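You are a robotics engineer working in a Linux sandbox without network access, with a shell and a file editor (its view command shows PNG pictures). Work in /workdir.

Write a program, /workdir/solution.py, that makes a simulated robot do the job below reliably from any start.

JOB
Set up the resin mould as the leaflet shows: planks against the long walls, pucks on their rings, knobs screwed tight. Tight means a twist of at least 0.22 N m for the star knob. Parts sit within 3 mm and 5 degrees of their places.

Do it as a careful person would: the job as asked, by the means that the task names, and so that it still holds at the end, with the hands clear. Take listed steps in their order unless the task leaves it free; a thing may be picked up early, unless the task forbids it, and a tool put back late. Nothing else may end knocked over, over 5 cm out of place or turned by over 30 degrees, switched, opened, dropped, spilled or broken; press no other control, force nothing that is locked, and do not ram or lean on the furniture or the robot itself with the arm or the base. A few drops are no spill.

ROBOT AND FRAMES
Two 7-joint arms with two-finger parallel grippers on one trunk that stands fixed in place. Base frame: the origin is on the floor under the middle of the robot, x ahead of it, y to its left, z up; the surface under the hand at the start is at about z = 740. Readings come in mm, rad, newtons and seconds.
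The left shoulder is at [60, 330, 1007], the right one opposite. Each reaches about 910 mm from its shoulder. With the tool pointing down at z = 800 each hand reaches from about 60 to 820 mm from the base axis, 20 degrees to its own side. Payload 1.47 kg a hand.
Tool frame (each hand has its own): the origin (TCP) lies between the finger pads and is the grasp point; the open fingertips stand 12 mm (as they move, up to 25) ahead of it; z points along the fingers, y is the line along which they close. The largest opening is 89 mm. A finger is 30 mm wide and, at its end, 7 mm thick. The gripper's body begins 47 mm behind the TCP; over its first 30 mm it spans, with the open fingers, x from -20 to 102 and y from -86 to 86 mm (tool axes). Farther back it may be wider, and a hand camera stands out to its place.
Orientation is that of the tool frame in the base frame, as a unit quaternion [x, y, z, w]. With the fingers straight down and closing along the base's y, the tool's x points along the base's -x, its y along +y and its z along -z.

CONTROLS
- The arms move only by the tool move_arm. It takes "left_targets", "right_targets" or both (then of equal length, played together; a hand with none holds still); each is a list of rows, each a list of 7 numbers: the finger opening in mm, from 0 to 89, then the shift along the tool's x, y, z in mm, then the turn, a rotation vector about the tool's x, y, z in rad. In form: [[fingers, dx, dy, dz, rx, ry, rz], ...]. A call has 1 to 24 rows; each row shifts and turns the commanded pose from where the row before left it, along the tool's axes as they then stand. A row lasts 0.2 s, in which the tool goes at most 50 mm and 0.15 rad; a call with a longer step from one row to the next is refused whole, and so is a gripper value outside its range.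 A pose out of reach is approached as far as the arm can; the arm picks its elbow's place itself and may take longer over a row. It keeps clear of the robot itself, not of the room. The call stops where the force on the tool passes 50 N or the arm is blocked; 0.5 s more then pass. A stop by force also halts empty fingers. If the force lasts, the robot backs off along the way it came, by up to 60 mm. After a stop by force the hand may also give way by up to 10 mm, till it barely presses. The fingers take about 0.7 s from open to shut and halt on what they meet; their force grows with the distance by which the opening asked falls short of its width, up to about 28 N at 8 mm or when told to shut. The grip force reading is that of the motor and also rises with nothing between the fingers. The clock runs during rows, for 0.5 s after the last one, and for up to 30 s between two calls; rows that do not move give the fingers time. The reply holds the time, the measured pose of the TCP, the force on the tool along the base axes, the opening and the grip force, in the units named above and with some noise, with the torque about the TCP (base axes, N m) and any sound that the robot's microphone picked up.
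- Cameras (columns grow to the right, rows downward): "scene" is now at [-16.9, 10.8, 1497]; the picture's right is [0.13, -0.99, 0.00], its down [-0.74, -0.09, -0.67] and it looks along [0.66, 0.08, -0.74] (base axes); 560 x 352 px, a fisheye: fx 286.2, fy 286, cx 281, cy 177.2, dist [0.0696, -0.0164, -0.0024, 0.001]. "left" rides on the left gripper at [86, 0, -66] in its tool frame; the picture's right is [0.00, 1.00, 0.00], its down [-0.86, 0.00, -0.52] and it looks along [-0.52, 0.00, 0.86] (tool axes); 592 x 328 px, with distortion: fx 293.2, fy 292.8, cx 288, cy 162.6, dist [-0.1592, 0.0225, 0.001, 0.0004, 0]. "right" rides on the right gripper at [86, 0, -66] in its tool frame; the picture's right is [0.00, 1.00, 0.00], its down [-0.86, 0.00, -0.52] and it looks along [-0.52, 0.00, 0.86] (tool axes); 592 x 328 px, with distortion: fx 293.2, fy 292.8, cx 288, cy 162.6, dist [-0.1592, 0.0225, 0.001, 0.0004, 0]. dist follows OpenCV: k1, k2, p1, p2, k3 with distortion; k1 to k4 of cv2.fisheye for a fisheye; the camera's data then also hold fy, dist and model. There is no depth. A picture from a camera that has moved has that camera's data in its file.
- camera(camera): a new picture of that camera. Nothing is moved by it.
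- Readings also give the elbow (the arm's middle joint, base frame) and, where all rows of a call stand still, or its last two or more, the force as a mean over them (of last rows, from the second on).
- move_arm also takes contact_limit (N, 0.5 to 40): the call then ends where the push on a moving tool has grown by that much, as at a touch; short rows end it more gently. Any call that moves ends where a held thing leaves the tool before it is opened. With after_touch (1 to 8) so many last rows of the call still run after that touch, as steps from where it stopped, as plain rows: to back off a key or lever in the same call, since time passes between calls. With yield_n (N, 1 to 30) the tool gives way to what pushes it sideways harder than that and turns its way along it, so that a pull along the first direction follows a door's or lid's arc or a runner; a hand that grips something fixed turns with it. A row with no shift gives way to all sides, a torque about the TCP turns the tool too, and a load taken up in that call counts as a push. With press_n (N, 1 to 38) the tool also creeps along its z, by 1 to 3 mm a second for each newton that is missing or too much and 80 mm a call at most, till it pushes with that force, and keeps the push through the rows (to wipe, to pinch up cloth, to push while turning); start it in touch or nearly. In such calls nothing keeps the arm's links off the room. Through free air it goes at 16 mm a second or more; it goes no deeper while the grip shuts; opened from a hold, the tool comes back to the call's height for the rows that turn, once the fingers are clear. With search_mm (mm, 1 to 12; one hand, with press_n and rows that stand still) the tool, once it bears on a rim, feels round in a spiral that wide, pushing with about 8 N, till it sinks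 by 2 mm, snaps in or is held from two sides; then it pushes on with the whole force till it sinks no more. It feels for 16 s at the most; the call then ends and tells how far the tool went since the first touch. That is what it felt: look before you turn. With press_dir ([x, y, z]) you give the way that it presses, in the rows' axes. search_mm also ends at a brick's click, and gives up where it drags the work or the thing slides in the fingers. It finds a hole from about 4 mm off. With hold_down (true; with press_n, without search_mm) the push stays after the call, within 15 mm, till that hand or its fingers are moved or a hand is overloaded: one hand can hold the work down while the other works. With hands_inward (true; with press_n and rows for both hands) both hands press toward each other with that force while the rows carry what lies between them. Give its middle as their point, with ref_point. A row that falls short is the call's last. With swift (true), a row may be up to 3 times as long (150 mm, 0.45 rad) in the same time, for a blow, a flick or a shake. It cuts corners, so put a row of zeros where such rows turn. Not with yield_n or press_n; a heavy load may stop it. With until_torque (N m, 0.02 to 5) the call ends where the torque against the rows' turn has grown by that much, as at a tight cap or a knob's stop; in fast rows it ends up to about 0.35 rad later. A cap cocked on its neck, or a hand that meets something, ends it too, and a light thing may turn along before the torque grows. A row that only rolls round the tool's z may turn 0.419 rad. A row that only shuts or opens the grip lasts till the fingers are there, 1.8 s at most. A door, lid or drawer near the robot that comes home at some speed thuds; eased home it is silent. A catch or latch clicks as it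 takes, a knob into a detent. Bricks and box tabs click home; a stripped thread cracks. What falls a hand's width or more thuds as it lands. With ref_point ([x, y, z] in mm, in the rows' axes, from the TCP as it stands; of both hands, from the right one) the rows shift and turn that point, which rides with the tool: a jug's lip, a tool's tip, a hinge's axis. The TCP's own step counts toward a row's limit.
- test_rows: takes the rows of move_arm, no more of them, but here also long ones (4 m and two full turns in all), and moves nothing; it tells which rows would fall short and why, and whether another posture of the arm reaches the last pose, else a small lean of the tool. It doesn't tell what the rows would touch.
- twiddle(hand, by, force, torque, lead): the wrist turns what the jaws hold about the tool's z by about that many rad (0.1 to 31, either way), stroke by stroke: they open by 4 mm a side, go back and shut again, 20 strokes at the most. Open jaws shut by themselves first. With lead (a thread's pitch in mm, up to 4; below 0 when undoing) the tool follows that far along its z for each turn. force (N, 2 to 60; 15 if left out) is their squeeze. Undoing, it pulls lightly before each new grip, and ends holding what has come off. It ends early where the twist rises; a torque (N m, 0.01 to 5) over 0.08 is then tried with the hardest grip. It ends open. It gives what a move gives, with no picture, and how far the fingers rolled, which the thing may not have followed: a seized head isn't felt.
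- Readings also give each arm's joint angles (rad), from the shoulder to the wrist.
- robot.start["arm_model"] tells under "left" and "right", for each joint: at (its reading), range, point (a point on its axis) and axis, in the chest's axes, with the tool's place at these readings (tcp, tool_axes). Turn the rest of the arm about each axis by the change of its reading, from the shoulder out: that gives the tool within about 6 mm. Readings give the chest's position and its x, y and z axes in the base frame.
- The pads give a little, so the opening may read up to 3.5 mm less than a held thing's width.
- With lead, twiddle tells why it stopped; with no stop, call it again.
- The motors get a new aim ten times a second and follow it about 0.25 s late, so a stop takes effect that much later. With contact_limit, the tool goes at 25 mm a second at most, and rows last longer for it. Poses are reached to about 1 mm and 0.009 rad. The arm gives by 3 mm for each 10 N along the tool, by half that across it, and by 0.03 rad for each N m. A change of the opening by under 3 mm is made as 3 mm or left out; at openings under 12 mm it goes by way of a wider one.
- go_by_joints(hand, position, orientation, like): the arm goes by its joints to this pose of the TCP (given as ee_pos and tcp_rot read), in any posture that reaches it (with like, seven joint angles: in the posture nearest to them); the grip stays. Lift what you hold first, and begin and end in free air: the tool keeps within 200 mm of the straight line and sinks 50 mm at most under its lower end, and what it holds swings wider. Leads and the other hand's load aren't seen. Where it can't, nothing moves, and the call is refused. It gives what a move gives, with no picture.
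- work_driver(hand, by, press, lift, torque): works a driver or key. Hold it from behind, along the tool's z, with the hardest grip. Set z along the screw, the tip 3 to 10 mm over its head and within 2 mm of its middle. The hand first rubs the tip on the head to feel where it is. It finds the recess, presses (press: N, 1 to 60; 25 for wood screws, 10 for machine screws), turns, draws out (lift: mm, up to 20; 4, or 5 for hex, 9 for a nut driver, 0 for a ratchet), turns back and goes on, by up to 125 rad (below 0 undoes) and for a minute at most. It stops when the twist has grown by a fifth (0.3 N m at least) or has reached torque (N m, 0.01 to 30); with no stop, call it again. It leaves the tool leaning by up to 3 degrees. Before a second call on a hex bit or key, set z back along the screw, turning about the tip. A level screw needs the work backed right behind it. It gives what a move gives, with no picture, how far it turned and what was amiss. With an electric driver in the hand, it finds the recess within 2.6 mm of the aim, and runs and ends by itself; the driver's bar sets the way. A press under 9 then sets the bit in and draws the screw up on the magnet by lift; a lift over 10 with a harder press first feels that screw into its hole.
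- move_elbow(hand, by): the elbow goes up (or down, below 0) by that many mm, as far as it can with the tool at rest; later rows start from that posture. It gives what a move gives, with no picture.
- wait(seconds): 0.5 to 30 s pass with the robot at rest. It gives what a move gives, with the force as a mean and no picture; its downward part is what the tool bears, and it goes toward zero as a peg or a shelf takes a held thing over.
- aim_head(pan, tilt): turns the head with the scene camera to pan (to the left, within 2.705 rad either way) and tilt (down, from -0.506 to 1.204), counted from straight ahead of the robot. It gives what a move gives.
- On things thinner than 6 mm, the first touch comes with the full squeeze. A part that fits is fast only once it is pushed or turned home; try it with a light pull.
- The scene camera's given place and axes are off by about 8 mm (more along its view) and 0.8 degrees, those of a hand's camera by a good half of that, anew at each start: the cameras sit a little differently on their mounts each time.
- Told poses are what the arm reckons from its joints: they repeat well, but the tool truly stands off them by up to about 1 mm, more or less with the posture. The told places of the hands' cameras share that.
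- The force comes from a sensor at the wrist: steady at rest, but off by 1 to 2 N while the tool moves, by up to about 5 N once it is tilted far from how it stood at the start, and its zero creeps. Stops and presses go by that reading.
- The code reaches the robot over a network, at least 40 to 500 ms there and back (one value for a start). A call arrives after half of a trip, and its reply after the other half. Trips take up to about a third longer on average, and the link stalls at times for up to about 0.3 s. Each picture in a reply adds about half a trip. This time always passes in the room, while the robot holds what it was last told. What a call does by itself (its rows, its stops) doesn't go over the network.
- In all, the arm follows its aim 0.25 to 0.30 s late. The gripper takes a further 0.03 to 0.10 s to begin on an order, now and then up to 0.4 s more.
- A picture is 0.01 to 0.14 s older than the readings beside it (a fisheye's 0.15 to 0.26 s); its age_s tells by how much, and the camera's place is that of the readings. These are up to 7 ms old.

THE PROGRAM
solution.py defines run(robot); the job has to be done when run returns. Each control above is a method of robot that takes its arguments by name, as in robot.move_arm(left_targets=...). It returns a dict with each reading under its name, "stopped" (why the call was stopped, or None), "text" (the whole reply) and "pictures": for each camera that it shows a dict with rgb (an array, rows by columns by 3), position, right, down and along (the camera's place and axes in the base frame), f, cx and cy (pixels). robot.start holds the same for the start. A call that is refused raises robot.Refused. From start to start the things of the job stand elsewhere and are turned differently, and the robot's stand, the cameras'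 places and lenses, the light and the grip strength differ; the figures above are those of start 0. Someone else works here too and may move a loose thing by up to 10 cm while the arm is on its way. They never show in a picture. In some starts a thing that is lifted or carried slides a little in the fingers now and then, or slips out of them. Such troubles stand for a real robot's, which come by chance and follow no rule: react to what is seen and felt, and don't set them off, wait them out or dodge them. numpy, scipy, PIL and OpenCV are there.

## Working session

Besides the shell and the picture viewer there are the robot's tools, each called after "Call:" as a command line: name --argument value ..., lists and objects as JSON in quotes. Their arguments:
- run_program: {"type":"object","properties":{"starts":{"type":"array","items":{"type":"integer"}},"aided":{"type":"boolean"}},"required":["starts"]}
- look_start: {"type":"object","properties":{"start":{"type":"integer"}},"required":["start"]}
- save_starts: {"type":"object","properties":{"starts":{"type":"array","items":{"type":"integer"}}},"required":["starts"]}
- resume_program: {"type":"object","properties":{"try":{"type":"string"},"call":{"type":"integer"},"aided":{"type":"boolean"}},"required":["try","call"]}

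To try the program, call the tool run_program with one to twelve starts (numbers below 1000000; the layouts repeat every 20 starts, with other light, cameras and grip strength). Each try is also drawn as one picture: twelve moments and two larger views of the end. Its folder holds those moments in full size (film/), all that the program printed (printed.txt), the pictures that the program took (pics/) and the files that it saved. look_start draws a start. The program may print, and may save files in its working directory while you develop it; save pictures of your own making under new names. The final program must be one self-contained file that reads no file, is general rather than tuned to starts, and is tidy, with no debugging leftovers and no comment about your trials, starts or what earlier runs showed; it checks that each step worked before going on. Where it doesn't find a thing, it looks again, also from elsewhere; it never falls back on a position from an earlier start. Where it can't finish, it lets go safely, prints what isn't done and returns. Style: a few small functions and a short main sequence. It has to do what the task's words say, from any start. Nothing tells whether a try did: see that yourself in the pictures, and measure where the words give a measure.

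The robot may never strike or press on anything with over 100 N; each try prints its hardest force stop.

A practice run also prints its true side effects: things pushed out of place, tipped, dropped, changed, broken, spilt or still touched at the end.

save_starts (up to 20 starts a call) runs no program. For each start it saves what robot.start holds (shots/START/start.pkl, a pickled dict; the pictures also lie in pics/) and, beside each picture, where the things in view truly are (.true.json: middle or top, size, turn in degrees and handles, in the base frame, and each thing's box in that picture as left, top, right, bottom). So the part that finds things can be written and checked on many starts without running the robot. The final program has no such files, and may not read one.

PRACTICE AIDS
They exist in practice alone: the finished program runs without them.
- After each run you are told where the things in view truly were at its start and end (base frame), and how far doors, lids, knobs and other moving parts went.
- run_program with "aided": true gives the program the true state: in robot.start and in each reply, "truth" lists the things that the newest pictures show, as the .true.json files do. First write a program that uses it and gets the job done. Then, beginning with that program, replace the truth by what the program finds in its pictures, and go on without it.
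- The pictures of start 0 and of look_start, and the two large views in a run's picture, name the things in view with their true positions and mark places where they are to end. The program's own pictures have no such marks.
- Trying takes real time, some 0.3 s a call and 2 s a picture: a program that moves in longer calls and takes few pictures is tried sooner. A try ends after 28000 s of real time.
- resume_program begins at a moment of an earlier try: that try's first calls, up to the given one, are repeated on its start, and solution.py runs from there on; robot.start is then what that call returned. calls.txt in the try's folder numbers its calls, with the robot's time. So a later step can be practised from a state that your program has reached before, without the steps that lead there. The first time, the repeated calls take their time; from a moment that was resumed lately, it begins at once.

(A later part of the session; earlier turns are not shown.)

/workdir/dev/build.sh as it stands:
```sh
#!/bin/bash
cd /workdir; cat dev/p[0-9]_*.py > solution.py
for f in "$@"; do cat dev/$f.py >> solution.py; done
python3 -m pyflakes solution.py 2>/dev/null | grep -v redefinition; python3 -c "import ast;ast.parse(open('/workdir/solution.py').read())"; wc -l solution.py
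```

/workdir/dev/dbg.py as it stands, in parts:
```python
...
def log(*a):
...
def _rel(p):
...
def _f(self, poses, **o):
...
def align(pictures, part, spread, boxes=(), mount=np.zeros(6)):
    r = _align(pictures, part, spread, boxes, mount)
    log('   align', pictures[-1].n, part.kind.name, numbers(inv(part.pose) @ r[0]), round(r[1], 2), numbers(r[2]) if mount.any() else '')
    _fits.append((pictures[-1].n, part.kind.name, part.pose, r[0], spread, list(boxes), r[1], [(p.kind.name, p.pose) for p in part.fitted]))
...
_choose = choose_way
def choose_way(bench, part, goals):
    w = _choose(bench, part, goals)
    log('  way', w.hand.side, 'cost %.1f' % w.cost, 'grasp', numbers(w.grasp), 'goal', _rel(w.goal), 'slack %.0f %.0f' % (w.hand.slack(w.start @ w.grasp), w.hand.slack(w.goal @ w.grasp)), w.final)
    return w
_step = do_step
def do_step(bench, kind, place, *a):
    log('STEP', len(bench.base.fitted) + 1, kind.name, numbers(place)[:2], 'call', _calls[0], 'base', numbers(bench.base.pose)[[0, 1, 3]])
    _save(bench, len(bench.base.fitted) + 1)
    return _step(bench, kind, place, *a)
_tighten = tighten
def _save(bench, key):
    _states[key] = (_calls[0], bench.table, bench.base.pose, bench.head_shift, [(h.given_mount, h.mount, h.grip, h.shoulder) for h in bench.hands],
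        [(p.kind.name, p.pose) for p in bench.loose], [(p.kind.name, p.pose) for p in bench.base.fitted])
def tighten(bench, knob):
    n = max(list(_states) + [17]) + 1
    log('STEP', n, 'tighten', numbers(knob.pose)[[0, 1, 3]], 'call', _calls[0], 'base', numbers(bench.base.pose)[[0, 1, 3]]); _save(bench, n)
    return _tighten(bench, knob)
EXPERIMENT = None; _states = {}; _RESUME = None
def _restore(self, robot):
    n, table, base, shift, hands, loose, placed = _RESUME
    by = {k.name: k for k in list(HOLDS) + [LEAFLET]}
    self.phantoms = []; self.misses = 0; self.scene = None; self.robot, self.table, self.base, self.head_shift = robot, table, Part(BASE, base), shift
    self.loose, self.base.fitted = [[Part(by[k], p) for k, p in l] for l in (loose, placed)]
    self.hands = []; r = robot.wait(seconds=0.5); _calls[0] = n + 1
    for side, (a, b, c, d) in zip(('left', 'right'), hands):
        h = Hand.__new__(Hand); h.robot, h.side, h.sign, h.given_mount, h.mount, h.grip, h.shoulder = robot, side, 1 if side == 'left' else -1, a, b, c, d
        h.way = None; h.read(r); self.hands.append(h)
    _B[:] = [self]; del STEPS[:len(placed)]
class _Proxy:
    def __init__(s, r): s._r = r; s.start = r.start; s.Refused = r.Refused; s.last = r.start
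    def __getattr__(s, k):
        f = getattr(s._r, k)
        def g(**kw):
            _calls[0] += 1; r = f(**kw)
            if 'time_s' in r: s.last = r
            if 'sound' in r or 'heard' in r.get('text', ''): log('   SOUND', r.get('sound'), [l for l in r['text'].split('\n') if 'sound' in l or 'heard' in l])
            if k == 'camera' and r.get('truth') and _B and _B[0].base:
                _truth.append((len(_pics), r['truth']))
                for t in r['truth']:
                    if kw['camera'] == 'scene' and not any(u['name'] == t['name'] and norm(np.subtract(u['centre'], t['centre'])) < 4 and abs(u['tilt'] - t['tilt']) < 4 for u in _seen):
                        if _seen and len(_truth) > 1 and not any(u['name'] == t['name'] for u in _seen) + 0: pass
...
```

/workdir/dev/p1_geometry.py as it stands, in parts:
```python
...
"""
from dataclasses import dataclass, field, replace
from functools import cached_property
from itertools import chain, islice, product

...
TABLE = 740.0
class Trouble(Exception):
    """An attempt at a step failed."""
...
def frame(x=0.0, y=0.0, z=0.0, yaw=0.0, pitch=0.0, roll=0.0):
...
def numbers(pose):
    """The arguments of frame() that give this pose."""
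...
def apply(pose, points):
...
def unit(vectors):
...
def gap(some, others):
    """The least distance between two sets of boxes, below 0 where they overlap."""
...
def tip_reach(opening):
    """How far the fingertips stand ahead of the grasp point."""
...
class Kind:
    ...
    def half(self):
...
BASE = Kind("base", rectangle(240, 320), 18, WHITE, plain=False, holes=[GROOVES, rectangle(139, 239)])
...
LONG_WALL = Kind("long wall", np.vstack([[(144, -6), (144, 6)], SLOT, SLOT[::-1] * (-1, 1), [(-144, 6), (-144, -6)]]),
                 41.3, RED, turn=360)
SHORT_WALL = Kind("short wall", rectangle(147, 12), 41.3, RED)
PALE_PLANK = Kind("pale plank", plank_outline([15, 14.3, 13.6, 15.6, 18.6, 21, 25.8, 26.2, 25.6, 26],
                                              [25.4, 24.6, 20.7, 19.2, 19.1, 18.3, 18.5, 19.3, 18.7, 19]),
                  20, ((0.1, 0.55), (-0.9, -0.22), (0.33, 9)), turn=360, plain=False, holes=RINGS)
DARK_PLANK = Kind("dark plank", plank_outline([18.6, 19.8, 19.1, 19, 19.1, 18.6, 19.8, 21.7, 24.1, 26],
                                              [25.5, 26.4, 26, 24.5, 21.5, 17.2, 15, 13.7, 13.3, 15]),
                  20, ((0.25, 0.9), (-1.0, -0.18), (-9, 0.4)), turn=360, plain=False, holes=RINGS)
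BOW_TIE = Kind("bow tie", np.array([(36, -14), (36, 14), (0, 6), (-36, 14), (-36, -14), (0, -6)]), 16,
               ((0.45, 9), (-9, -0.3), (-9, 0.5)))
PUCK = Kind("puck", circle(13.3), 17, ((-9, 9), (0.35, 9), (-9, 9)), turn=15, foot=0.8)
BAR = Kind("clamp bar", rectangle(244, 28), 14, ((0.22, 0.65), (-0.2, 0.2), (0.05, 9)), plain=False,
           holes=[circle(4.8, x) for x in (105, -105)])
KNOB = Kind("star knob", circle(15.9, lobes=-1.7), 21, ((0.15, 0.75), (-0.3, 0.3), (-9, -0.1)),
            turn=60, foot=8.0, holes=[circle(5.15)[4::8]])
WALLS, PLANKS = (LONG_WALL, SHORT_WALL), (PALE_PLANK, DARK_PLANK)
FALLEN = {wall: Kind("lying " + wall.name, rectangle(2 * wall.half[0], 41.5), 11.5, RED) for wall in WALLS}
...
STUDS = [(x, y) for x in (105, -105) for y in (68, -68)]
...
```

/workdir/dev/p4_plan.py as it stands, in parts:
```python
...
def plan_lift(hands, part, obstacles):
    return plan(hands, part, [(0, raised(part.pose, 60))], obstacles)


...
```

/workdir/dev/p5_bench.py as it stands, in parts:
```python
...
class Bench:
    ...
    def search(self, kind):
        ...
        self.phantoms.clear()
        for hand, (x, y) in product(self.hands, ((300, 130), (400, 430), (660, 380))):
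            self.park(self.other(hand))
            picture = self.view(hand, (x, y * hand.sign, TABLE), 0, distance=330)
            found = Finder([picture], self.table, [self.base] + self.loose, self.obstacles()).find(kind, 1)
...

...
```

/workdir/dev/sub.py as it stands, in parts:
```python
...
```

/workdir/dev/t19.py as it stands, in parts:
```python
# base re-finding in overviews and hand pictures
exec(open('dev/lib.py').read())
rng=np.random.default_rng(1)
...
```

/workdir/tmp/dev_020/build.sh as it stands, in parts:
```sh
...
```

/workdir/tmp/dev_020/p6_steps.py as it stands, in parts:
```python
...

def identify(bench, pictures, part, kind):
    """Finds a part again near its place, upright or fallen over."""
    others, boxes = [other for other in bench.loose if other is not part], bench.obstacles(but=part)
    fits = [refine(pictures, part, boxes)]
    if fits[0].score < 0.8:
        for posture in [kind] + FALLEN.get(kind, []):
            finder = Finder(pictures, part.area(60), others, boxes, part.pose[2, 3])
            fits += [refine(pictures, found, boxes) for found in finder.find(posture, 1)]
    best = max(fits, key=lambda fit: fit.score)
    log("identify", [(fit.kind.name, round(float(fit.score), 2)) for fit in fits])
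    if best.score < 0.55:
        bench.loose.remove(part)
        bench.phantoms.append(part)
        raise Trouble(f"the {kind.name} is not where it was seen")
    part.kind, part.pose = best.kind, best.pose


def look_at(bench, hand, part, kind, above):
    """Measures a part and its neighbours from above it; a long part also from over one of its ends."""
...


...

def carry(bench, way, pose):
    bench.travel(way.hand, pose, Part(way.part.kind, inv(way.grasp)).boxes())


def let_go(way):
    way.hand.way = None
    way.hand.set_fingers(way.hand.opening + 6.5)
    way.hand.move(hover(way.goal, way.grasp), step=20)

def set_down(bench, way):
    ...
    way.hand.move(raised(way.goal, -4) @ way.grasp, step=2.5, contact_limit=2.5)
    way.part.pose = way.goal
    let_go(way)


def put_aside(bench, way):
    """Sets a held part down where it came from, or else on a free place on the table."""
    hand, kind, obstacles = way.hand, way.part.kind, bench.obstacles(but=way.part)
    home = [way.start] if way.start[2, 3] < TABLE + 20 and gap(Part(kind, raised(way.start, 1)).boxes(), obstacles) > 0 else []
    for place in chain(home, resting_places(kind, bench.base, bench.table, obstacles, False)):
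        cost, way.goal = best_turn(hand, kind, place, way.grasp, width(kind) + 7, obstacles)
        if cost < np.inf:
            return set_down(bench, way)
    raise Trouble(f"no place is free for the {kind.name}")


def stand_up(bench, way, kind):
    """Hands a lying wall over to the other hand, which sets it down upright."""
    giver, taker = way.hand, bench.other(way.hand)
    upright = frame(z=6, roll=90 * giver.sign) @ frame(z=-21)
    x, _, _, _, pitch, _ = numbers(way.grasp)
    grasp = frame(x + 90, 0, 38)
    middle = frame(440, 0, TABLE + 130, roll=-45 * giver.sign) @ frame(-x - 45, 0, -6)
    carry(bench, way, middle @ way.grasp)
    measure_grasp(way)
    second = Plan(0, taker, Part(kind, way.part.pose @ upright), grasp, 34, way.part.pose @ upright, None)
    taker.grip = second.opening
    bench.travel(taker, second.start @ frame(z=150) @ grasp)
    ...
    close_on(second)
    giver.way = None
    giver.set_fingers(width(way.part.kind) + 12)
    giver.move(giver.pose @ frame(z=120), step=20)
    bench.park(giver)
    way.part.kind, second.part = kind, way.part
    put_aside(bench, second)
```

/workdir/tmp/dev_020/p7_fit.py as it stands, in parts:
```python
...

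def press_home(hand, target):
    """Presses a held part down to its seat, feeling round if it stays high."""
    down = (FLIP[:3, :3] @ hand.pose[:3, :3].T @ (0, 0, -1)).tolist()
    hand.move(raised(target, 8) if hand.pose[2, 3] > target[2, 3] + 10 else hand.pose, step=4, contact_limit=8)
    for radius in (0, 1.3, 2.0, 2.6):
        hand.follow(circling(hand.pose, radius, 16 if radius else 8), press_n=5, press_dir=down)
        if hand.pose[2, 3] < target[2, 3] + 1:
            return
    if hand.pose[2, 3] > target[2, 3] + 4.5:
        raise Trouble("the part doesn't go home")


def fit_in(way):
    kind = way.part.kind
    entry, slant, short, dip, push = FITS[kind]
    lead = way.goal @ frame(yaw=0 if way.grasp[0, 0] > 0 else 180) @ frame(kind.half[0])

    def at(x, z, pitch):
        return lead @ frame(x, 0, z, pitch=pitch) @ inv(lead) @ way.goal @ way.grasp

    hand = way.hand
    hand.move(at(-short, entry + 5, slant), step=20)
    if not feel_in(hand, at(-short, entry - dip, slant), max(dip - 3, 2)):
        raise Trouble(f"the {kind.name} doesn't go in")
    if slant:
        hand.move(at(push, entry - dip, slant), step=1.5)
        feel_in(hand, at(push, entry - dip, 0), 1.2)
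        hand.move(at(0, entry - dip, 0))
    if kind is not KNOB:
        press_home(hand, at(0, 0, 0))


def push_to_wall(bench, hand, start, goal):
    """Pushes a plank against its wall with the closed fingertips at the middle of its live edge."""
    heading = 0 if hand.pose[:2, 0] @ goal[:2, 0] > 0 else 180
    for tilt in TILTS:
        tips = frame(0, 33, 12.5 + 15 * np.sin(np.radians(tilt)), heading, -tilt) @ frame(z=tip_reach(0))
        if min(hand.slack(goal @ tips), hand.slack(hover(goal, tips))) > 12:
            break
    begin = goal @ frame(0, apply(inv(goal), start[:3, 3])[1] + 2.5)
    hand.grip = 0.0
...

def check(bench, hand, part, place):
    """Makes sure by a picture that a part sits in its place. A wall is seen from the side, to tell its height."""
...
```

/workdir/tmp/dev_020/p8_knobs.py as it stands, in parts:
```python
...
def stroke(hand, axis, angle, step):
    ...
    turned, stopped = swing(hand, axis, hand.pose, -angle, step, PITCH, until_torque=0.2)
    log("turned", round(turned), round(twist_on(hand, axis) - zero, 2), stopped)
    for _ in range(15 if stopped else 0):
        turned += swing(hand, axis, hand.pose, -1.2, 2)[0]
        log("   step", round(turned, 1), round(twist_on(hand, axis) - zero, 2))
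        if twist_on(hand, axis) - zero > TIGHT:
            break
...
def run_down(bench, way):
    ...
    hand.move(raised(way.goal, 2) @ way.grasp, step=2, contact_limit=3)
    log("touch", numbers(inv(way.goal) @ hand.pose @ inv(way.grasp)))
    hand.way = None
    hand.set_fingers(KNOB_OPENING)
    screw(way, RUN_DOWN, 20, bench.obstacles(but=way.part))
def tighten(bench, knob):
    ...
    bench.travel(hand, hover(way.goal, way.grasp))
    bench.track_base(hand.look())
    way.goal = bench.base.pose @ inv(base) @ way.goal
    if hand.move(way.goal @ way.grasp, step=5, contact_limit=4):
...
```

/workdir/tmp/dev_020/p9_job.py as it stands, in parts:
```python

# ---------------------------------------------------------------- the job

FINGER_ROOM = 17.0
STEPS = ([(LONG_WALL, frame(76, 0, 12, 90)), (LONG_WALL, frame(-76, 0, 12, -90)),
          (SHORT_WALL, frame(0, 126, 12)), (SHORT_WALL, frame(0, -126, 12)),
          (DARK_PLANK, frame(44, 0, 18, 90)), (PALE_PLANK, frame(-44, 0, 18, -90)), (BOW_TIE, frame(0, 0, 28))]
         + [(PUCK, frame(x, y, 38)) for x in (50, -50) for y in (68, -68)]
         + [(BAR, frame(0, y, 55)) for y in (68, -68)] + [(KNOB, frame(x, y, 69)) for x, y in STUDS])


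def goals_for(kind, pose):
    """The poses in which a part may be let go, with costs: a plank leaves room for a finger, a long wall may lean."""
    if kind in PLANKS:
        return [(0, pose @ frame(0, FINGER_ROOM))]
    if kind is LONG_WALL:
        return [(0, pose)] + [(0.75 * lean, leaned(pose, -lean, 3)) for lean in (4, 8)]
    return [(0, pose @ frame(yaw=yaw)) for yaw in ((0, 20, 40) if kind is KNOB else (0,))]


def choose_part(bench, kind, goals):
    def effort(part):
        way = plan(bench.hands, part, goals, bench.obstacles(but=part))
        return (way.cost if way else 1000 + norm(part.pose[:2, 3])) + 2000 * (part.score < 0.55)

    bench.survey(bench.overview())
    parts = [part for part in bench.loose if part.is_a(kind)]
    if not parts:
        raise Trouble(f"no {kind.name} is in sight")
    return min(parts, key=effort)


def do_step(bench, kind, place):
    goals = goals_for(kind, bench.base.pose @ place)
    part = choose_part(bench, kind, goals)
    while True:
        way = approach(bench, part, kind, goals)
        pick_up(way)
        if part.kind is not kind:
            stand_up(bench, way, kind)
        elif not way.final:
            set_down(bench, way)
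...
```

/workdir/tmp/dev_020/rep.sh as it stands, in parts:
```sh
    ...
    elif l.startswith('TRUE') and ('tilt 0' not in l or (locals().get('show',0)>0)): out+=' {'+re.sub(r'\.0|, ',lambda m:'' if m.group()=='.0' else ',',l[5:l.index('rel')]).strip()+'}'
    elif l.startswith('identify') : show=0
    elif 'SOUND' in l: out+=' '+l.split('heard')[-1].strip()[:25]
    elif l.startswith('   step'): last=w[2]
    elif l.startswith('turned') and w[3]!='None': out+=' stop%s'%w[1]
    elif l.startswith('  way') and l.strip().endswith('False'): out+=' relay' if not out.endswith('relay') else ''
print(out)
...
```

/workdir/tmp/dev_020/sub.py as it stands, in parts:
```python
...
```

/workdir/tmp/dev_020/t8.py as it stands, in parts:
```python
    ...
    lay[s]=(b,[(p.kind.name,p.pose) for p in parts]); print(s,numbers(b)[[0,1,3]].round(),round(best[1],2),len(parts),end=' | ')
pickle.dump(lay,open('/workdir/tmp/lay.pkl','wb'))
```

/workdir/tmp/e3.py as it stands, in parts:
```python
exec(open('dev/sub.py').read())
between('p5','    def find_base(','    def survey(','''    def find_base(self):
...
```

```bash
cd /workdir; cat > tmp/e4.py <<'E'
exec(open('dev/sub.py').read())
between('p6','def identify(','def look_at(','''def identify(bench, pictures, part, kind):
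    """Finds a part again near its place, upright or fallen over."""
    others, boxes = [other for other in bench.loose if other is not part], bench.obstacles(but=part)
    fits = [refine(pictures, part, boxes)]
    if fits[0].score < 0.8:
        for posture in filter(None, (kind, FALLEN.get(kind))):
            finder = Finder(pictures, part.area(60), others, boxes, part.pose[2, 3])
            fits += [refine(pictures, found, boxes) for found in finder.find(posture, 1)]
    best = max(fits, key=lambda fit: fit.score - 0.07 * (fit.kind is not kind))
    if best.score < 0.55:
        bench.loose.remove(part)
        bench.phantoms.append(part)
        raise Trouble(f"the {kind.name} is not where it was seen")
    part.kind, part.pose = best.kind, best.pose


''')
between('p6','def choose_way(','def carry(','''def choose_way(bench, part, goals):
    """Plans the next thing to do with a part: take it to a goal, set it right or nearer, or drag it clear."""
    hands, obstacles = bench.hands, bench.obstacles(but=part)
    way = plan_lift(hands, part, obstacles)
    if not way or bench.misses > 1:
        way = plan_drag(hands, part, obstacles, bench.base.area() if part.is_raised() else bench.table) or way
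    if way and way.opening and part.kind in STOCK:
        way = plan(hands, part, goals, obstacles) or plan_with_rest(hands, part, goals, obstacles,
                                                                    bench.resting_places(part))
    if not way:
        raise Trouble(f"no way to take the {part.kind.name} to its place")
    return way


def approach(bench, part, kind, goals):
    """Closes in on a part, looking at it until the plan holds."""
    way = choose_way(bench, part, goals)
    for _ in range(4):
        hand, expected = way.hand, part.pose
        bench.park(bench.other(hand))
        hand.grip = way.opening
        look_at(bench, hand, part, kind, hover(way.start, way.grasp))
        way = choose_way(bench, part, goals)
        if way.hand is hand and norm((part.pose - expected)[:2, 3]) < 25:
            hand.grip = way.opening
            bench.travel(hand, hover(way.start, way.grasp))
            return way
    raise Trouble(f"the {kind.name} keeps changing its place")


def drag(bench, way):
    """Presses the closed fingertips onto a part and draws it along."""
    hand, tips = way.hand, way.start @ way.grasp
    hand.set_fingers(0)
    hand.move(raised(tips, 35), step=20)
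    hand.move(raised(tips, -3), step=2.5, contact_limit=3)
    hand.press([hand.pose] * 6)
    hand.press(hand.path(hand.pose, way.goal @ inv(way.start) @ hand.pose, step=8))
    hand.move(hover(way.goal, way.grasp), step=20)
    way.part.pose, bench.misses = way.goal @ inv(way.start) @ way.part.pose, 0


def close_on(way):
    """Goes the last bit to a part with care and grasps it."""
    hand, kind = way.hand, way.part.kind
    if hand.move(way.start @ way.grasp, step=5, contact_limit=4):
        raise Trouble(f"the fingers met something on their way to the {kind.name}")
    hand.set_fingers(0)
    if not -5 < hand.opening - width(kind) < 2.5:
        raise Trouble(f"the fingers missed the {kind.name}")
    x, _, z, _, pitch, _ = numbers(inv(way.start @ way.grasp) @ hand.pose)
    way.grasp, hand.way = way.grasp @ frame(x, 0, z, pitch=pitch), way


def pick_up(bench, way):
    hand, part = way.hand, way.part
    hand.move(raised(way.start, part.kind.height + 11) @ way.grasp)
    bench.misses += 1
    close_on(way)
    bench.misses = 0
    if part.is_raised() and hand.move(raised(hand.pose, 10), step=2.5, contact_limit=8) and hand.opening > 5:
        hand.way = None
        raise Trouble(f"the {part.kind.name} is stuck")
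    if hand.move(hover(way.start, way.grasp), step=20) or hand.opening < 5:
        raise Trouble(f"the {part.kind.name} slipped out")


def measure_grasp(way):
    """Looks how a part sits in the fingers: as it was grasped, unless the picture shows that it has slid down."""
    picture, part = way.hand.look(), way.part
    held = picture.hand @ inv(way.grasp)
    pose, share, _ = align([picture], Part(part.kind, held), HELD)
    slid_pose, slid_share, _ = align([picture], Part(part.kind, raised(held, -4)), SLID)
    if way.hand.opening < 5 or max(share, slid_share) < (0.3 if part.kind is KNOB else 0.5):
        raise Trouble(f"the {part.kind.name} is not in the fingers as it should be")
    part.pose = slid_pose if slid_share > share + 0.17 and slid_pose[2, 3] < held[2, 3] + 2 else pose
    way.grasp = inv(part.pose) @ picture.hand
    return picture


''')
between('p6','def put_aside(','def stand_up(','''def put_aside(bench, way):
    """Sets a held part down where it came from, or else on a free place on the table."""
    part, obstacles = way.part, bench.obstacles(but=way.part)
    home = frame(*numbers(way.start)[:2], TABLE, numbers(way.start)[3])
    free = way.start[2, 3] < TABLE + 5 and gap(Part(part.kind, home).boxes(), obstacles) > 5
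    for place in [home] * free + bench.resting_places(part, in_base=False):
        cost, way.goal = best_turn(way.hand, part.kind.turn, place, way.grasp, width(part.kind) + 7, obstacles)
        if cost < 14:
            return set_down(bench, way)
    raise Trouble(f"no place is free for the {part.kind.name}")


def roll_upright(bench, way, kind):
    """Sets a tipped knob down with the hand tilted so far that it stands."""
    way.part.kind, way.grasp = kind, inv(way.part.kind.lie) @ way.grasp
    put_aside(bench, way)


''')
sub('p6','''    second = Plan(0, taker, Part(kind, way.part.pose @ upright), grasp, 34, way.part.pose @ upright, None)
    taker.grip''','''    way.part.pose = way.part.pose @ upright
    second = Plan(0, taker, Part(kind, way.part.pose), grasp, 34, way.part.pose, way.part.pose)
    taker.grip''',
'''    giver.way = None
    giver.set_fingers(width(way.part.kind) + 12)
    giver.move(giver.pose @ frame(z=120), step=20)
    bench.park(giver)
    way.part.kind, second.part = kind, way.part
''','''    opening = width(way.part.kind) + 12
    way.part.kind, second.part, giver.way = kind, way.part, None
    giver.set_fingers(opening)
    giver.move(giver.pose @ frame(z=120), step=20)
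    bench.park(giver)
''',
'''    second = Plan(0, taker, Part(kind, way.part.pose), grasp, 34, way.part.pose, way.part.pose)
''','''    second = Plan(0, taker, Part(kind, pose), grasp, 34, pose, pose)
''','''    way.part.pose = way.part.pose @ upright
''','''    pose = way.part.pose @ upright
''')
between('p7','def press_home(','def push_to_wall(','''def press_home(hand, target):
    """Presses a held part down to its seat, feeling round if it stays high."""
    if hand.pose[2, 3] > target[2, 3] + 10:
        hand.move(raised(target, 8), step=4, contact_limit=8)
    for radius in (0, 1.3, 2.0, 2.6):
        hand.press(circling(hand.pose, radius, 16 if radius else 8))
        if hand.pose[2, 3] < target[2, 3] + 1:
            return
    if hand.pose[2, 3] > target[2, 3] + 4.5:
        raise Trouble("the part doesn't go home")


def centre_on(hand, target):
    """Shifts a part that rests on its seat sideways to a pose."""
    for _ in range(4):
        error = (target - hand.pose)[:2, 3]
        if norm(error) > 0.6:
            hand.move(frame(*error) @ hand.pose)


def fit_in(way):
    """Lowers a held part into its place, one end first."""
    kind = way.part.kind
    entry, slant, short, dip, push = FITS[kind]
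    lead = way.goal @ frame(yaw=0 if way.grasp[0, 0] > 0 else 180) @ frame(kind.half[0])

    def at(x, z, pitch):
        return lead @ frame(x, 0, z, pitch=pitch) @ inv(lead) @ way.goal @ way.grasp

    hand = way.hand
    hand.move(at(-short, entry + 5, slant), step=20)
    if not feel_in(hand, at(-short, entry - dip, slant), max(dip - 3, 2.5)):
        raise Trouble(f"the {kind.name} doesn't go in")
    if kind is PUCK:
        centre_on(hand, at(0, 0, 0))
    elif kind is not KNOB:
        hand.move(at(push, entry - dip, slant), step=1.5)
        feel_in(hand, at(push, entry - dip, 0), 1.2)
        hand.move(at(0, entry - dip, 0))
        press_home(hand, at(0, 0, 0))


''')
sub('p7','''        tips = frame(0, 33, 12.5 + 15 * np.sin(np.radians(tilt)), heading, -tilt) @ frame(z=tip_reach(0))''','''        tips = frame(0, 33) @ fingertips(12.5, heading, tilt)''')
between('p7','def check(',None,'''def sits(bench, picture, part, place):
    """Whether a picture shows a part in its place."""
    part.pose = bench.base.pose @ place
    if not bench.track_base(picture):
        return False
    spread = np.array([1, 0.25, 3, 0.1, 1.5, 0.3] if part.kind in WALLS else [2, 2, 0.5, 1, 0.3, 0.3])
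    part.pose, share, _ = align([picture], Part(part.kind, bench.base.pose @ place), spread, bench.obstacles(but=part))
    error = numbers(inv(bench.base.pose @ place) @ part.pose)
    height = error[2] + np.radians(abs(error[4])) * part.kind.half[0]
    return share > 0.45 and norm(error[:2]) < 2.4 and abs(error[3]) < 4 and height < 4.8


def check(bench, hand, part, place):
    """Makes sure by sight that a part sits in its place. A wall is seen from the side, to tell its height."""
    if part.kind in WALLS:
        bench.travel(hand, frame(*-115 * unit(bench.base.pose[:2, :2] @ place[:2, 3]), 25) @ hand.pose)
    for _ in range(3):
        if sits(bench, hand.look(), part, place):
            bench.loose.remove(part)
            bench.base.fitted.append(Part(part.kind, place))
            return
        bench.travel(hand, frame(*40 * unit(hand.shoulder - hand.pose[:3, 3])) @ hand.pose)
    raise Trouble(f"the {part.kind.name} doesn't sit in its place")
''')
sub('p8','''    log("turned", round(turned), round(twist_on(hand, axis) - zero, 2), stopped)
''','','''        log("   step", round(turned, 1), round(twist_on(hand, axis) - zero, 2))
''','','''    log("touch", numbers(inv(way.goal) @ hand.pose @ inv(way.grasp)))
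    hand.way = None
''','''    hand.way, way.part.pose = None, way.goal
''',
'''    bench.track_base(hand.look())
''','''    if not bench.track_base(hand.look()):
        raise Trouble("the base is not where it was")
''')
open('dev/p9_job.py','w').write('''

# ---------------------------------------------------------------- the job

FINGER_ROOM = 17.0
STEPS = ([(LONG_WALL, frame(76, 0, 12, 90)), (LONG_WALL, frame(-76, 0, 12, -90)),
          (SHORT_WALL, frame(0, 126, 12)), (SHORT_WALL, frame(0, -126, 12)),
          (DARK_PLANK, frame(44, 0, 18, 90)), (PALE_PLANK, frame(-44, 0, 18, -90)), (BOW_TIE, frame(0, 0, 28))]
         + [(PUCK, frame(x, y, 38)) for x in (50, -50) for y in (68, -68)]
         + [(BAR, frame(0, y, 55)) for y in (68, -68)] + [(KNOB, frame(x, y, 69)) for x, y in STUDS])


def goals_for(kind, pose):
    """The poses in which a part may be let go, with costs: a plank leaves room for a finger, a long wall may lean."""
    if kind in PLANKS:
        return [(0, pose @ frame(0, FINGER_ROOM))]
    if kind is LONG_WALL:
        return [(0, pose)] + [(0.75 * lean, leaned(pose, -lean, 3)) for lean in (4, 8)]
    return [(0, pose @ frame(yaw=yaw)) for yaw in ((0, 20, 40) if kind is KNOB else (0,))]


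def choose_part(bench, kind, goals):
    """The handiest part of a kind; one that lies astray in the mould comes first."""
    def effort(part):
        way = plan(bench.hands, part, goals, bench.obstacles(but=part))
        return not part.is_raised(), part.score < 0.55, way.cost if way else 1000 + norm(part.pose[:2, 3])

    bench.overview()
    bench.survey()
    return min([part for part in bench.loose if part.is_a(kind)] or bench.search(kind), key=effort)


def fetch(bench, kind, goals):
    """Takes up a part in a grasp that reaches a goal, after freeing it, setting it upright or nearer if need be."""
    part = choose_part(bench, kind, goals)
    for _ in range(6):
        way = approach(bench, part, kind, goals)
        if not way.opening:
            drag(bench, way)
            continue
        pick_up(bench, way)
        if part.kind is not kind:
            (stand_up if kind in WALLS else roll_upright)(bench, way, kind)
        elif way.final:
            return way
        else:
            set_down(bench, way)
    raise Trouble(f"the {kind.name} can't be taken as its place needs it")


def do_step(bench, kind, place):
    way = fetch(bench, kind, goals_for(kind, bench.base.pose @ place))
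    carry(bench, way, hover(way.goal, way.grasp))
    goal = inv(bench.base.pose) @ way.goal
    if not bench.track_base(measure_grasp(way)):
        raise Trouble("the base is not where it was")
    way.goal = bench.base.pose @ goal
    fit_in(way)
    if kind is KNOB:
        with suppress(Trouble):     # the check below tells if it is on its stud, and tightening makes up the turns
            run_down(bench, way)
        place = inv(bench.base.pose) @ way.goal
    let_go(way)
    if kind in PLANKS:
        push_to_wall(bench, way.hand, way.goal, way.goal @ frame(0, -FINGER_ROOM))
    check(bench, way.hand, way.part, place)
    bench.phantoms.clear()


def tighten_all(bench):
    """Tightens the knobs in turn, so that the bars come down evenly."""
    loose = [part for part in bench.base.fitted if part.kind is KNOB]
    for _ in range(14):
        loose = [knob for knob in loose if not persist(bench, tighten, knob)]
    if loose:
        raise Trouble(f"{len(loose)} of the star knobs don't get tight")


def free_hands(bench):
    """Lifts both hands clear, sets down what they still hold and notes where a lost part will lie."""
    for hand in sorted(bench.hands, key=lambda hand: bool(hand.way)):
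        way, hand.way = hand.way, None
        if way and hand.opening < 5:
            x, y, _, yaw, _, _ = numbers(hand.pose @ inv(way.grasp))
            in_base = cv2.pointPolygonTest(bench.base.area().astype(np.float32), (x, y), False) > 0
            way.part.pose, way = frame(x, y, TABLE + in_base * BASE.height, yaw), None
        if not way and hand.opening > hand.grip + 3:
            hand.set_fingers(min(hand.opening + 7, 89))
        hand.way = way
        hand.move(raised(hand.pose, max(0, TABLE + CARRY + 40 - hand.pose[2, 3])), step=20)
        if way:
            put_aside(bench, way)


def recover(bench):
    free_hands(bench)
    bench.overview()
    if bench.base:
        bench.track_base(bench.scene, range(-80, 81, 40))


def persist(bench, action, *arguments):
    """Tries a step till it works."""
    for attempt in range(TRIES):
        try:
            if attempt:
                recover(bench)
            return action(bench, *arguments)
        except (Trouble, bench.robot.Refused):
            if attempt == TRIES - 1:
                raise


def run(robot):
    bench = Bench(robot)
    try:
        persist(bench, Bench.get_ready)
        for kind, place in STEPS:
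            persist(bench, do_step, kind, place)
        tighten_all(bench)
    except (Trouble, robot.Refused) as trouble:
        left = [kind.name for kind, _ in STEPS[len(bench.base.fitted) if bench.base else 0:]]
        print(f"Stopped: {trouble}. Not done: {', '.join(left + ['tightening the star knobs'])}.")
    persist(bench, recover)
''')
sub('p9','FINGER_ROOM = 17.0\n','TRIES = 8\nFINGER_ROOM = 17.0\n','    persist(bench, recover)\n','''    with suppress(Trouble, robot.Refused):
        free_hands(bench)
        bench.overview()
''')
sub('p1','from dataclasses','from contextlib import suppress\nfrom dataclasses','from itertools import chain, islice, product','from itertools import islice, product')
E
python3 tmp/e4.py; cat > tmp/e5.py <<'E'
s=open('/workdir/dev/dbg.py').read()
s=s.replace("EXPERIMENT = None;",'''_tinit = Trouble.__init__
def _ti(self, *a): _tinit(self, *a); log('TROUBLE', a[0]); print(len(_B[0].base.fitted) + 1 if _B and _B[0].base else 0, a[0])
Trouble.__init__ = _ti
_refine = refine
def refine(pictures, part, boxes):
    global _quiet
    _quiet = True; r = _refine(pictures, part, boxes); _quiet = False
    log('   refine', pictures[-1].n, r.kind.name, _rel(r.pose)[:4], 'moved', numbers(inv(part.pose) @ r.pose)[[0, 1, 3]], round(r.score, 2)); return r
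_sits = sits
def sits(bench, picture, part, place):
    r = _sits(bench, picture, part, place); log('check', part.kind.name, numbers(inv(bench.base.pose @ place) @ part.pose), round(_fits[-1][6], 2)); return r
_stroke = stroke
def stroke(hand, axis, angle, step):
    r = _stroke(hand, axis, angle, step); log('turned', round(r[0]), 'of', round(angle), r[1]); return r
_track = Bench.track_base
def _tb(self, picture, *a):
    global _quiet
    before = self.base.pose; _quiet = True; n = len(_fits); r = _track(self, picture, *a); _quiet = False
    log('   base', picture.n, numbers(inv(before) @ self.base.pose)[[0, 1, 3]], round(_fits[n][6], 2), round(max(f[6] for f in _fits[n:]), 2), r); del _fits[n + 1:]; return r
Bench.track_base = _tb
for _n in ('drag', 'stand_up', 'roll_upright', 'put_aside', 'recover'):
    def _w(*a, _f=globals()[_n], _n=_n):
        log('DO', _n); return _f(*a)
    globals()[_n] = _w
_quiet = False
EXPERIMENT = None;''')
s=s.replace("    log('   align', pictures","    if not _quiet: log('   align', pictures")
s=s.replace("w.final)","w.opening, w.final)")
s=s.replace("            _calls[0] += 1; r = f(**kw)\n","            _calls[0] += 1\n            try: r = f(**kw)\n            except s.Refused as e: log('TROUBLE refused', k, e); print('refused', e); raise\n")
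open('/workdir/dev/dbg.py','w').write(s)
s=open('/workdir/dev/rep.sh').read()
s=s.replace("    elif l.startswith('identify') : show=0\n","    elif l.startswith('DO') : out+=' <'+w[1]+'>'\n    elif l.startswith('  way') and l.strip().endswith('True') : show=0\n")
s=s.replace("    elif l.startswith('turned') and w[3]!='None': out+=' stop%s'%w[1]\n","    elif l.startswith('turned') and w[4]!='False': out+=' tight@%s'%w[1]\n")
open('/workdir/dev/rep.sh','w').write(s)
E
python3 tmp/e5.py; dev/build.sh dbg; cat dev/xstrip.py | head -20
```

```text
1451 solution.py

def EXPERIMENT(bench):
    global TIGHT
    if abs(bench.base.pose[1, 3] + 141) < 15:
        TIGHT = 3.0
        log('EXPERIMENT')
        tighten(bench, bench.base.fitted[-1])
```

```bash
cd /workdir; cat > tmp/e6.py <<'E'
exec(open('dev/sub.py').read())
sub('p4','raised(part.pose, 60))], obstacles)','raised(part.pose, 55))], obstacles)')
sub('p6','''    way.hand.way = None
    way.hand.set_fingers(way.hand.opening + 6.5)''','''    way.hand.way, way.part.pose = None, way.goal
    way.hand.set_fingers(way.hand.opening + 6.5)''','''    way.part.pose = way.goal
    let_go(way)''','''    let_go(way)''')
sub('p8','    hand.way, way.part.pose = None, way.goal\n','    hand.way = None\n')
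sub('p5','''        for hand, (x, y) in product(self.hands, ((300, 130), (400, 430), (660, 380))):''','''        for hand, (x, y, heading) in product(self.hands, ((300, 130, 0), (400, 430, 0), (680, 380, 150))):''',
'(x, y * hand.sign, TABLE), 0, distance=330)','(x, y * hand.sign, TABLE), heading * hand.sign, distance=330)')
E
python3 tmp/e6.py; python3 - <<'E'
exec(open('dev/lib.py').read())
lay=pickle.load(open('/workdir/tmp/lay.pkl','rb'))
ims=[]
for s in range(20):
    b,parts=lay[s]; im=np.full((260,480,3),255,np.uint8)
    def poly(a,c): cv2.fillPoly(im,[np.c_[240-a[:,1]/2.9,325-a[:,0]/2.9].astype(np.int32)],c)
    poly(Part(BASE,b).area(),(200,200,200))
    for n,p in parts: poly(Part(BYNAME[n],p).area(),{'l':(220,0,0),'s':(220,0,0),'c':(120,120,160),'d':(90,50,0),'b':(120,40,0),'p':(0,0,255)}[n[0]] if n not in('star knob','pale plank') else (0,0,0) if n[0]=='s' else (220,180,100))
    cv2.putText(im,str(s),(5,25),0,.8,(0,0,0),2); im[0]=0; im[:,0]=0; ims.append(im)
save(ims,4)
E
```

```text
(no output)
```

View /workdir/tmp/a.png

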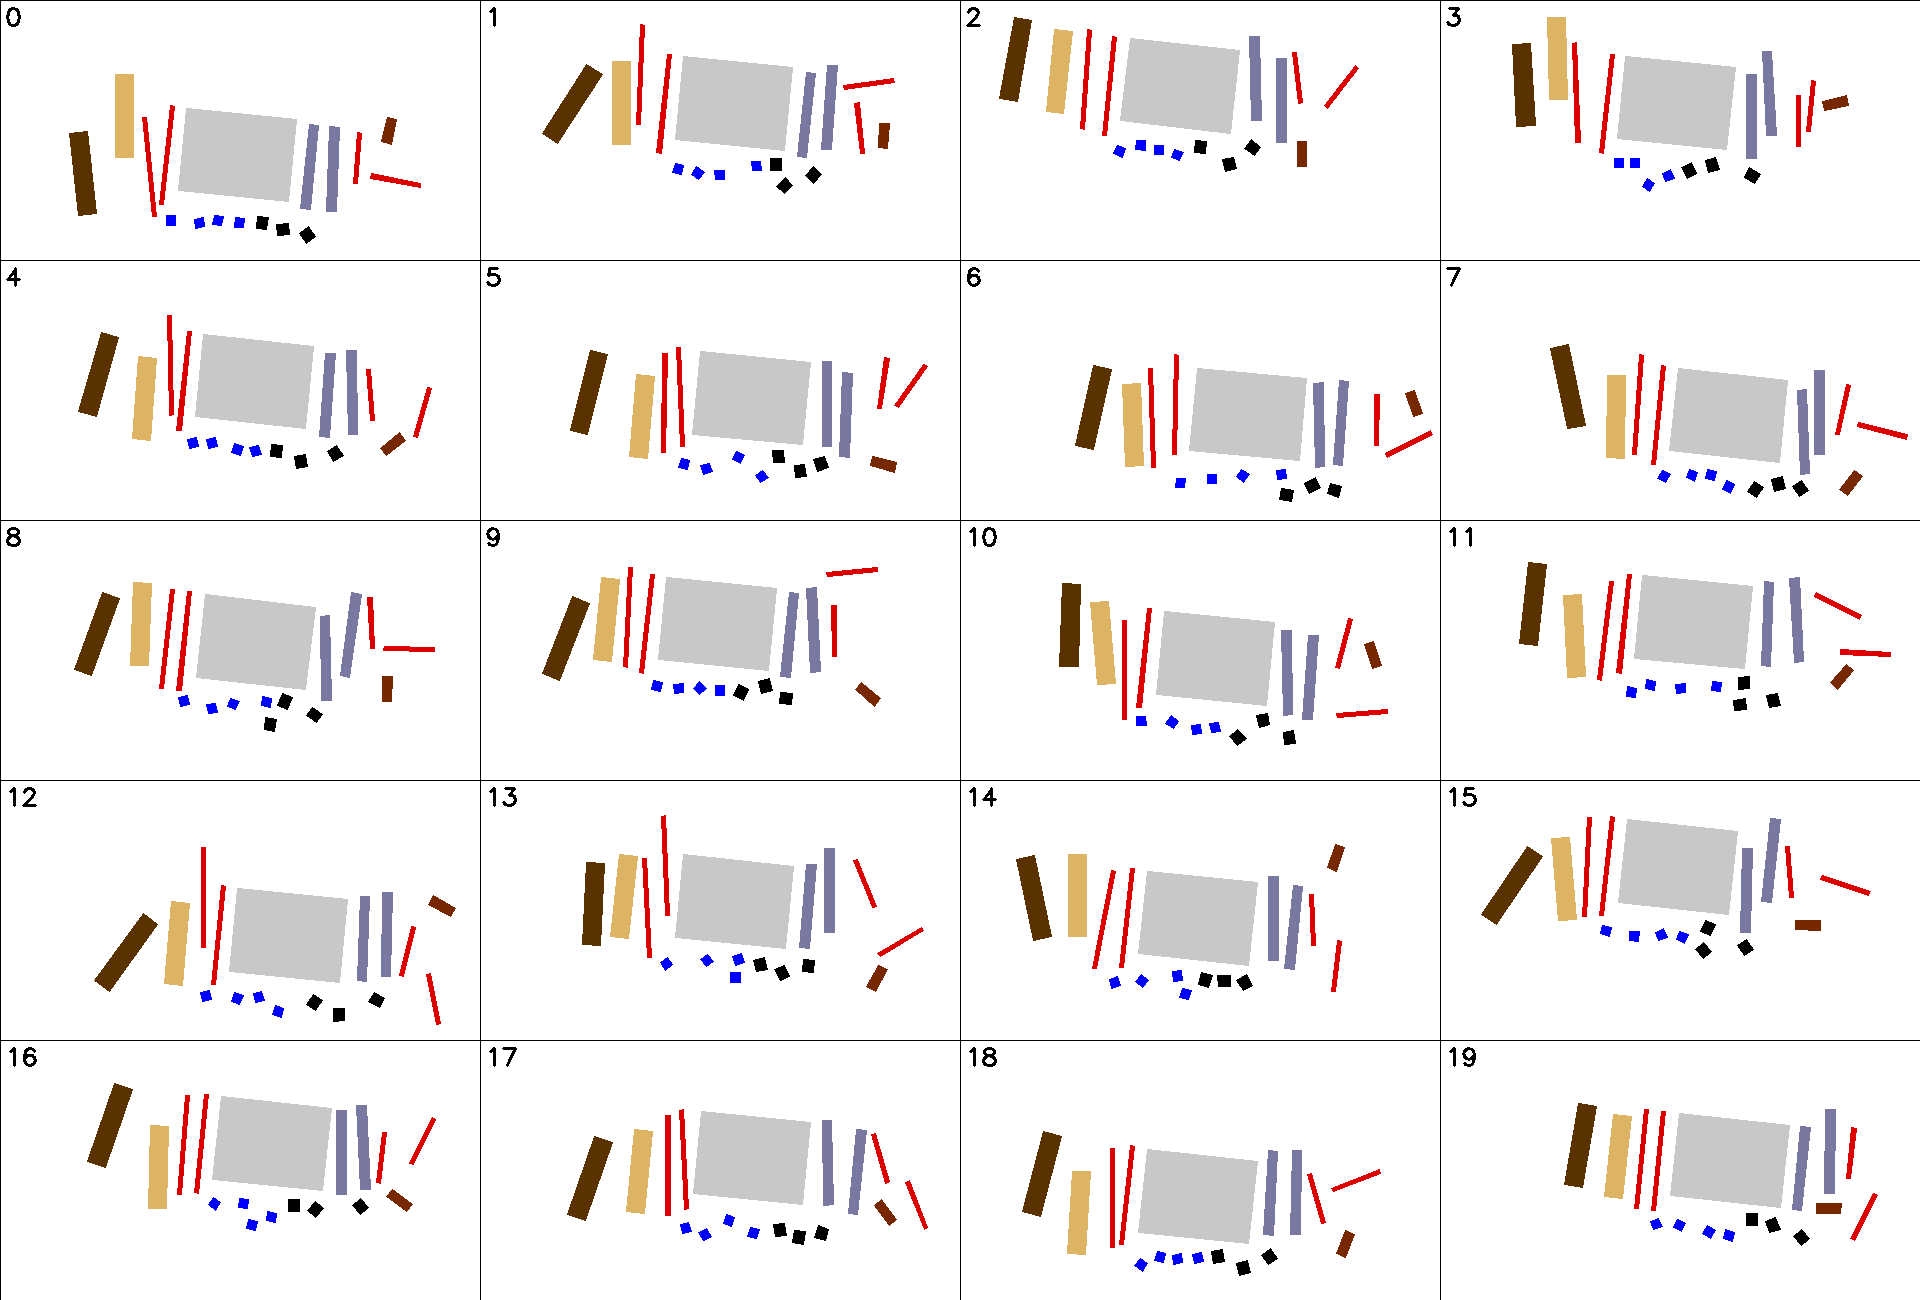

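```bash
cd /workdir; cat > dev/xfall.py <<'E'

def _topple(bench, toward_base):
    bench.overview(); bench.survey()
    wall = min((p for p in bench.loose if p.kind is LONG_WALL), key=lambda p: p.pose[1, 3])
    way = approach(bench, wall, LONG_WALL, [(0, raised(wall.pose, 55))])
    hand = way.hand; p = wall.pose @ frame(yaw=0 if wall.pose[0, 0] > 0 else 180)
    s = 1 if toward_base else -1
    hand.set_fingers(0)
    t = lambda y, z: p @ frame(0, s * y) @ fingertips(z, 0, 0)
    hand.move(t(16, 90)); hand.move(t(16, 35), step=10); hand.move(t(-3, 35), step=3); hand.move(t(-3, 100), step=20)
    bench.overview()

def _force(bench, kind, part, fn):
    goals = [(0, raised(part.pose, 55))]
    way = approach(bench, part, kind, goals); pick_up(bench, way); way.goal = fn(way); set_down(bench, way)

def _redo(bench, kind, near, place):
    global choose_part
    old = choose_part
    def cp(bench, kind, goals):
        bench.overview(); bench.survey()
        return min((p for p in bench.loose if p.is_a(kind)), key=lambda p: norm(p.pose[:2, 3] - near))
    choose_part = cp
    def act(bench):
        way = fetch(bench, kind, goals_for(kind, bench.base.pose @ place)); put_aside(bench, way); bench.overview()
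    try: persist(bench, act)
    except Trouble: free_hands(bench)
    choose_part = old

def _run(robot):
    global TILTS, TRIES
    TRIES = 5
    bench = Bench(robot); persist(bench, Bench.get_ready)
    A = bench.base.pose[1, 3] < -100
    _topple(bench, A)
    try:
        for kind, place in STEPS[:2]: persist(bench, do_step, kind, place)
    except Trouble: free_hands(bench)
    bench.overview(); bench.survey()
    if A:
        log('STEP 14 tip knob')
        knob = min((p for p in bench.loose if p.kind is KNOB), key=lambda p: p.pose[1, 3]); near = knob.pose[:2, 3]
        TILTS = (30,)
        _force(bench, KNOB, knob, lambda way: way.start @ frame(z=6.5, pitch=43)); TILTS = 0, 10, 20, 30, 40
        _redo(bench, KNOB, near, STEPS[-1][1])
    else:
        log('STEP 5 crowd plank')
        dark, pale = [[p for p in bench.loose if p.kind is k][0] for k in (DARK_PLANK, PALE_PLANK)]
        way = approach(bench, dark, DARK_PLANK, [(0, raised(dark.pose, 55))]); pick_up(bench, way)
        way.goal = frame(*apply(pale.pose, (0, 74 * np.sign(pale.pose[1, 1]), 0)), numbers(pale.pose)[3] + (0 if pale.pose[:2, 0] @ way.start[:2, 0] > 0 else 180))
        set_down(bench, way); w = Plan(0, way.hand, dark, fingertips(20, 0, 0), 0, way.goal @ frame(yaw=0 if way.grasp[0, 0] > 0 else 180), None)
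        w.goal = frame(0, -19, 0) @ w.start; drag(bench, w)
        _redo(bench, DARK_PLANK, dark.pose[:2, 3], STEPS[4][1])
        log('STEP 6 search'); bench.loose = [p for p in bench.loose if p.kind is not BOW_TIE]
        log([_rel(p.pose) for p in bench.search(BOW_TIE)]); bench.overview()
E
dev/build.sh dbg xfall
```

```text
1505 solution.py
```

Call:
run_program --starts '[19,11]' --aided true

```text
start 19: the program ran to its end; ended at 274 s after 154 calls; force stops 0; side effects: mould side is still touched; picture: runs/021_start19/film.png
truly, at the start (base frame, mm): long mould wall middle [592.0, 62.0, 761.0], turned -6.0 degrees; short mould wall middle [614.0, -497.0, 761.0], turned -6.0 degrees; clamp bar middle [570.0, -352.0, 747.0], turned -6.0 degrees; long mould wall middle [597.0, 112.0, 761.0], turned -6.0 degrees; short mould wall middle [430.0, -534.0, 761.0], turned -27.0 degrees; clamp bar middle [619.0, -435.0, 747.0], turned 179.0 degrees; pale oak plank middle [604.0, 179.0, 750.0], turned -6.0 degrees; dark oak plank middle [636.0, 288.0, 750.0], turned -10.0 degrees; bow tie middle [454.0, -431.0, 748.0], turned 179.0 degrees; pressure puck middle [409.0, 69.0, 748.0], turned -70.0 degrees; pressure puck middle [404.0, 2.0, 748.0], turned 153.0 degrees; pressure puck middle [385.0, -85.0, 748.0], turned 57.0 degrees; pressure puck middle [376.0, -142.0, 748.0], turned -107.0 degrees; star knob middle [421.0, -209.0, 750.0], turned -91.0 degrees; star knob middle [405.0, -269.0, 750.0], turned 111.0 degrees; star knob middle [369.0, -352.0, 750.0], turned -49.0 degrees
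truly, at the end (base frame, mm): long mould wall middle [425.0, -1.0, 869.0], turned 0.0 degrees; short mould wall middle [614.0, -497.0, 761.0], turned -6.0 degrees; clamp bar middle [570.0, -352.0, 747.0], turned -6.0 degrees; long mould wall middle [667.0, -151.0, 773.0], turned 84.0 degrees; short mould wall middle [430.0, -534.0, 761.0], turned -27.0 degrees; clamp bar middle [619.0, -435.0, 747.0], turned 179.0 degrees; pale oak plank middle [604.0, 179.0, 750.0], turned -6.0 degrees; dark oak plank middle [636.0, 288.0, 750.0], turned -10.0 degrees; bow tie middle [454.0, -431.0, 748.0], turned 179.0 degrees; pressure puck middle [409.0, 69.0, 748.0], turned -70.0 degrees; pressure puck middle [404.0, 2.0, 748.0], turned 153.0 degrees; pressure puck middle [385.0, -85.0, 748.0], turned 57.0 degrees; pressure puck middle [376.0, -142.0, 748.0], turned -107.0 degrees; star knob middle [421.0, -209.0, 750.0], turned -91.0 degrees; star knob middle [405.0, -269.0, 750.0], turned 111.0 degrees; star knob middle [369.0, -352.0, 750.0], turned -49.0 degrees
EXC TypeError("can't multiply sequence by non-int of type 'numpy.bool'")
calls 154 time 274.4

start 11: the program ran to its end; ended at 222 s after 124 calls; force stops 0; side effects: mould side is still touched; picture: runs/021_start11/film.png
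truly, at the start (base frame, mm): long mould wall middle [642.0, 162.0, 761.0], turned -6.0 degrees; short mould wall middle [693.0, -458.0, 761.0], turned 63.0 degrees; clamp bar middle [641.0, -254.0, 747.0], turned -2.0 degrees; long mould wall middle [621.0, 215.0, 761.0], turned -7.0 degrees; short mould wall middle [556.0, -538.0, 761.0], turned -93.0 degrees; clamp bar middle [653.0, -339.0, 747.0], turned 3.0 degrees; pale oak plank middle [607.0, 306.0, 750.0], turned 3.0 degrees; dark oak plank middle [699.0, 426.0, 750.0], turned 174.0 degrees; bow tie middle [488.0, -470.0, 748.0], turned -132.0 degrees; pressure puck middle [443.0, 141.0, 748.0], turned -99.0 degrees; pressure puck middle [464.0, 85.0, 748.0], turned -99.0 degrees; pressure puck middle [454.0, -2.0, 748.0], turned -87.0 degrees; pressure puck middle [460.0, -107.0, 748.0], turned -96.0 degrees; star knob middle [470.0, -185.0, 750.0], turned -88.0 degrees; star knob middle [407.0, -174.0, 750.0], turned -172.0 degrees; star knob middle [419.0, -271.0, 750.0], turned -76.0 degrees
truly, at the end (base frame, mm): long mould wall middle [425.0, 0.0, 868.0], turned 0.0 degrees; short mould wall middle [693.0, -458.0, 761.0], turned 63.0 degrees; clamp bar middle [641.0, -254.0, 747.0], turned -2.0 degrees; long mould wall middle [717.0, -51.0, 773.0], turned 84.0 degrees; short mould wall middle [556.0, -538.0, 761.0], turned -93.0 degrees; clamp bar middle [653.0, -339.0, 747.0], turned 3.0 degrees; pale oak plank middle [607.0, 306.0, 750.0], turned 3.0 degrees; dark oak plank middle [699.0, 426.0, 750.0], turned 174.0 degrees; bow tie middle [488.0, -470.0, 748.0], turned -132.0 degrees; pressure puck middle [443.0, 141.0, 748.0], turned -99.0 degrees; pressure puck middle [464.0, 85.0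, 748.0], turned -99.0 degrees; pressure puck middle [454.0, -2.0, 748.0], turned -87.0 degrees; pressure puck middle [460.0, -107.0, 748.0], turned -96.0 degrees; star knob middle [470.0, -185.0, 750.0], turned -88.0 degrees; star knob middle [407.0, -174.0, 750.0], turned -172.0 degrees; star knob middle [419.0, -271.0, 750.0], turned -76.0 degrees
EXC TypeError("can't multiply sequence by non-int of type 'numpy.bool'")
calls 124 time 221.8
```

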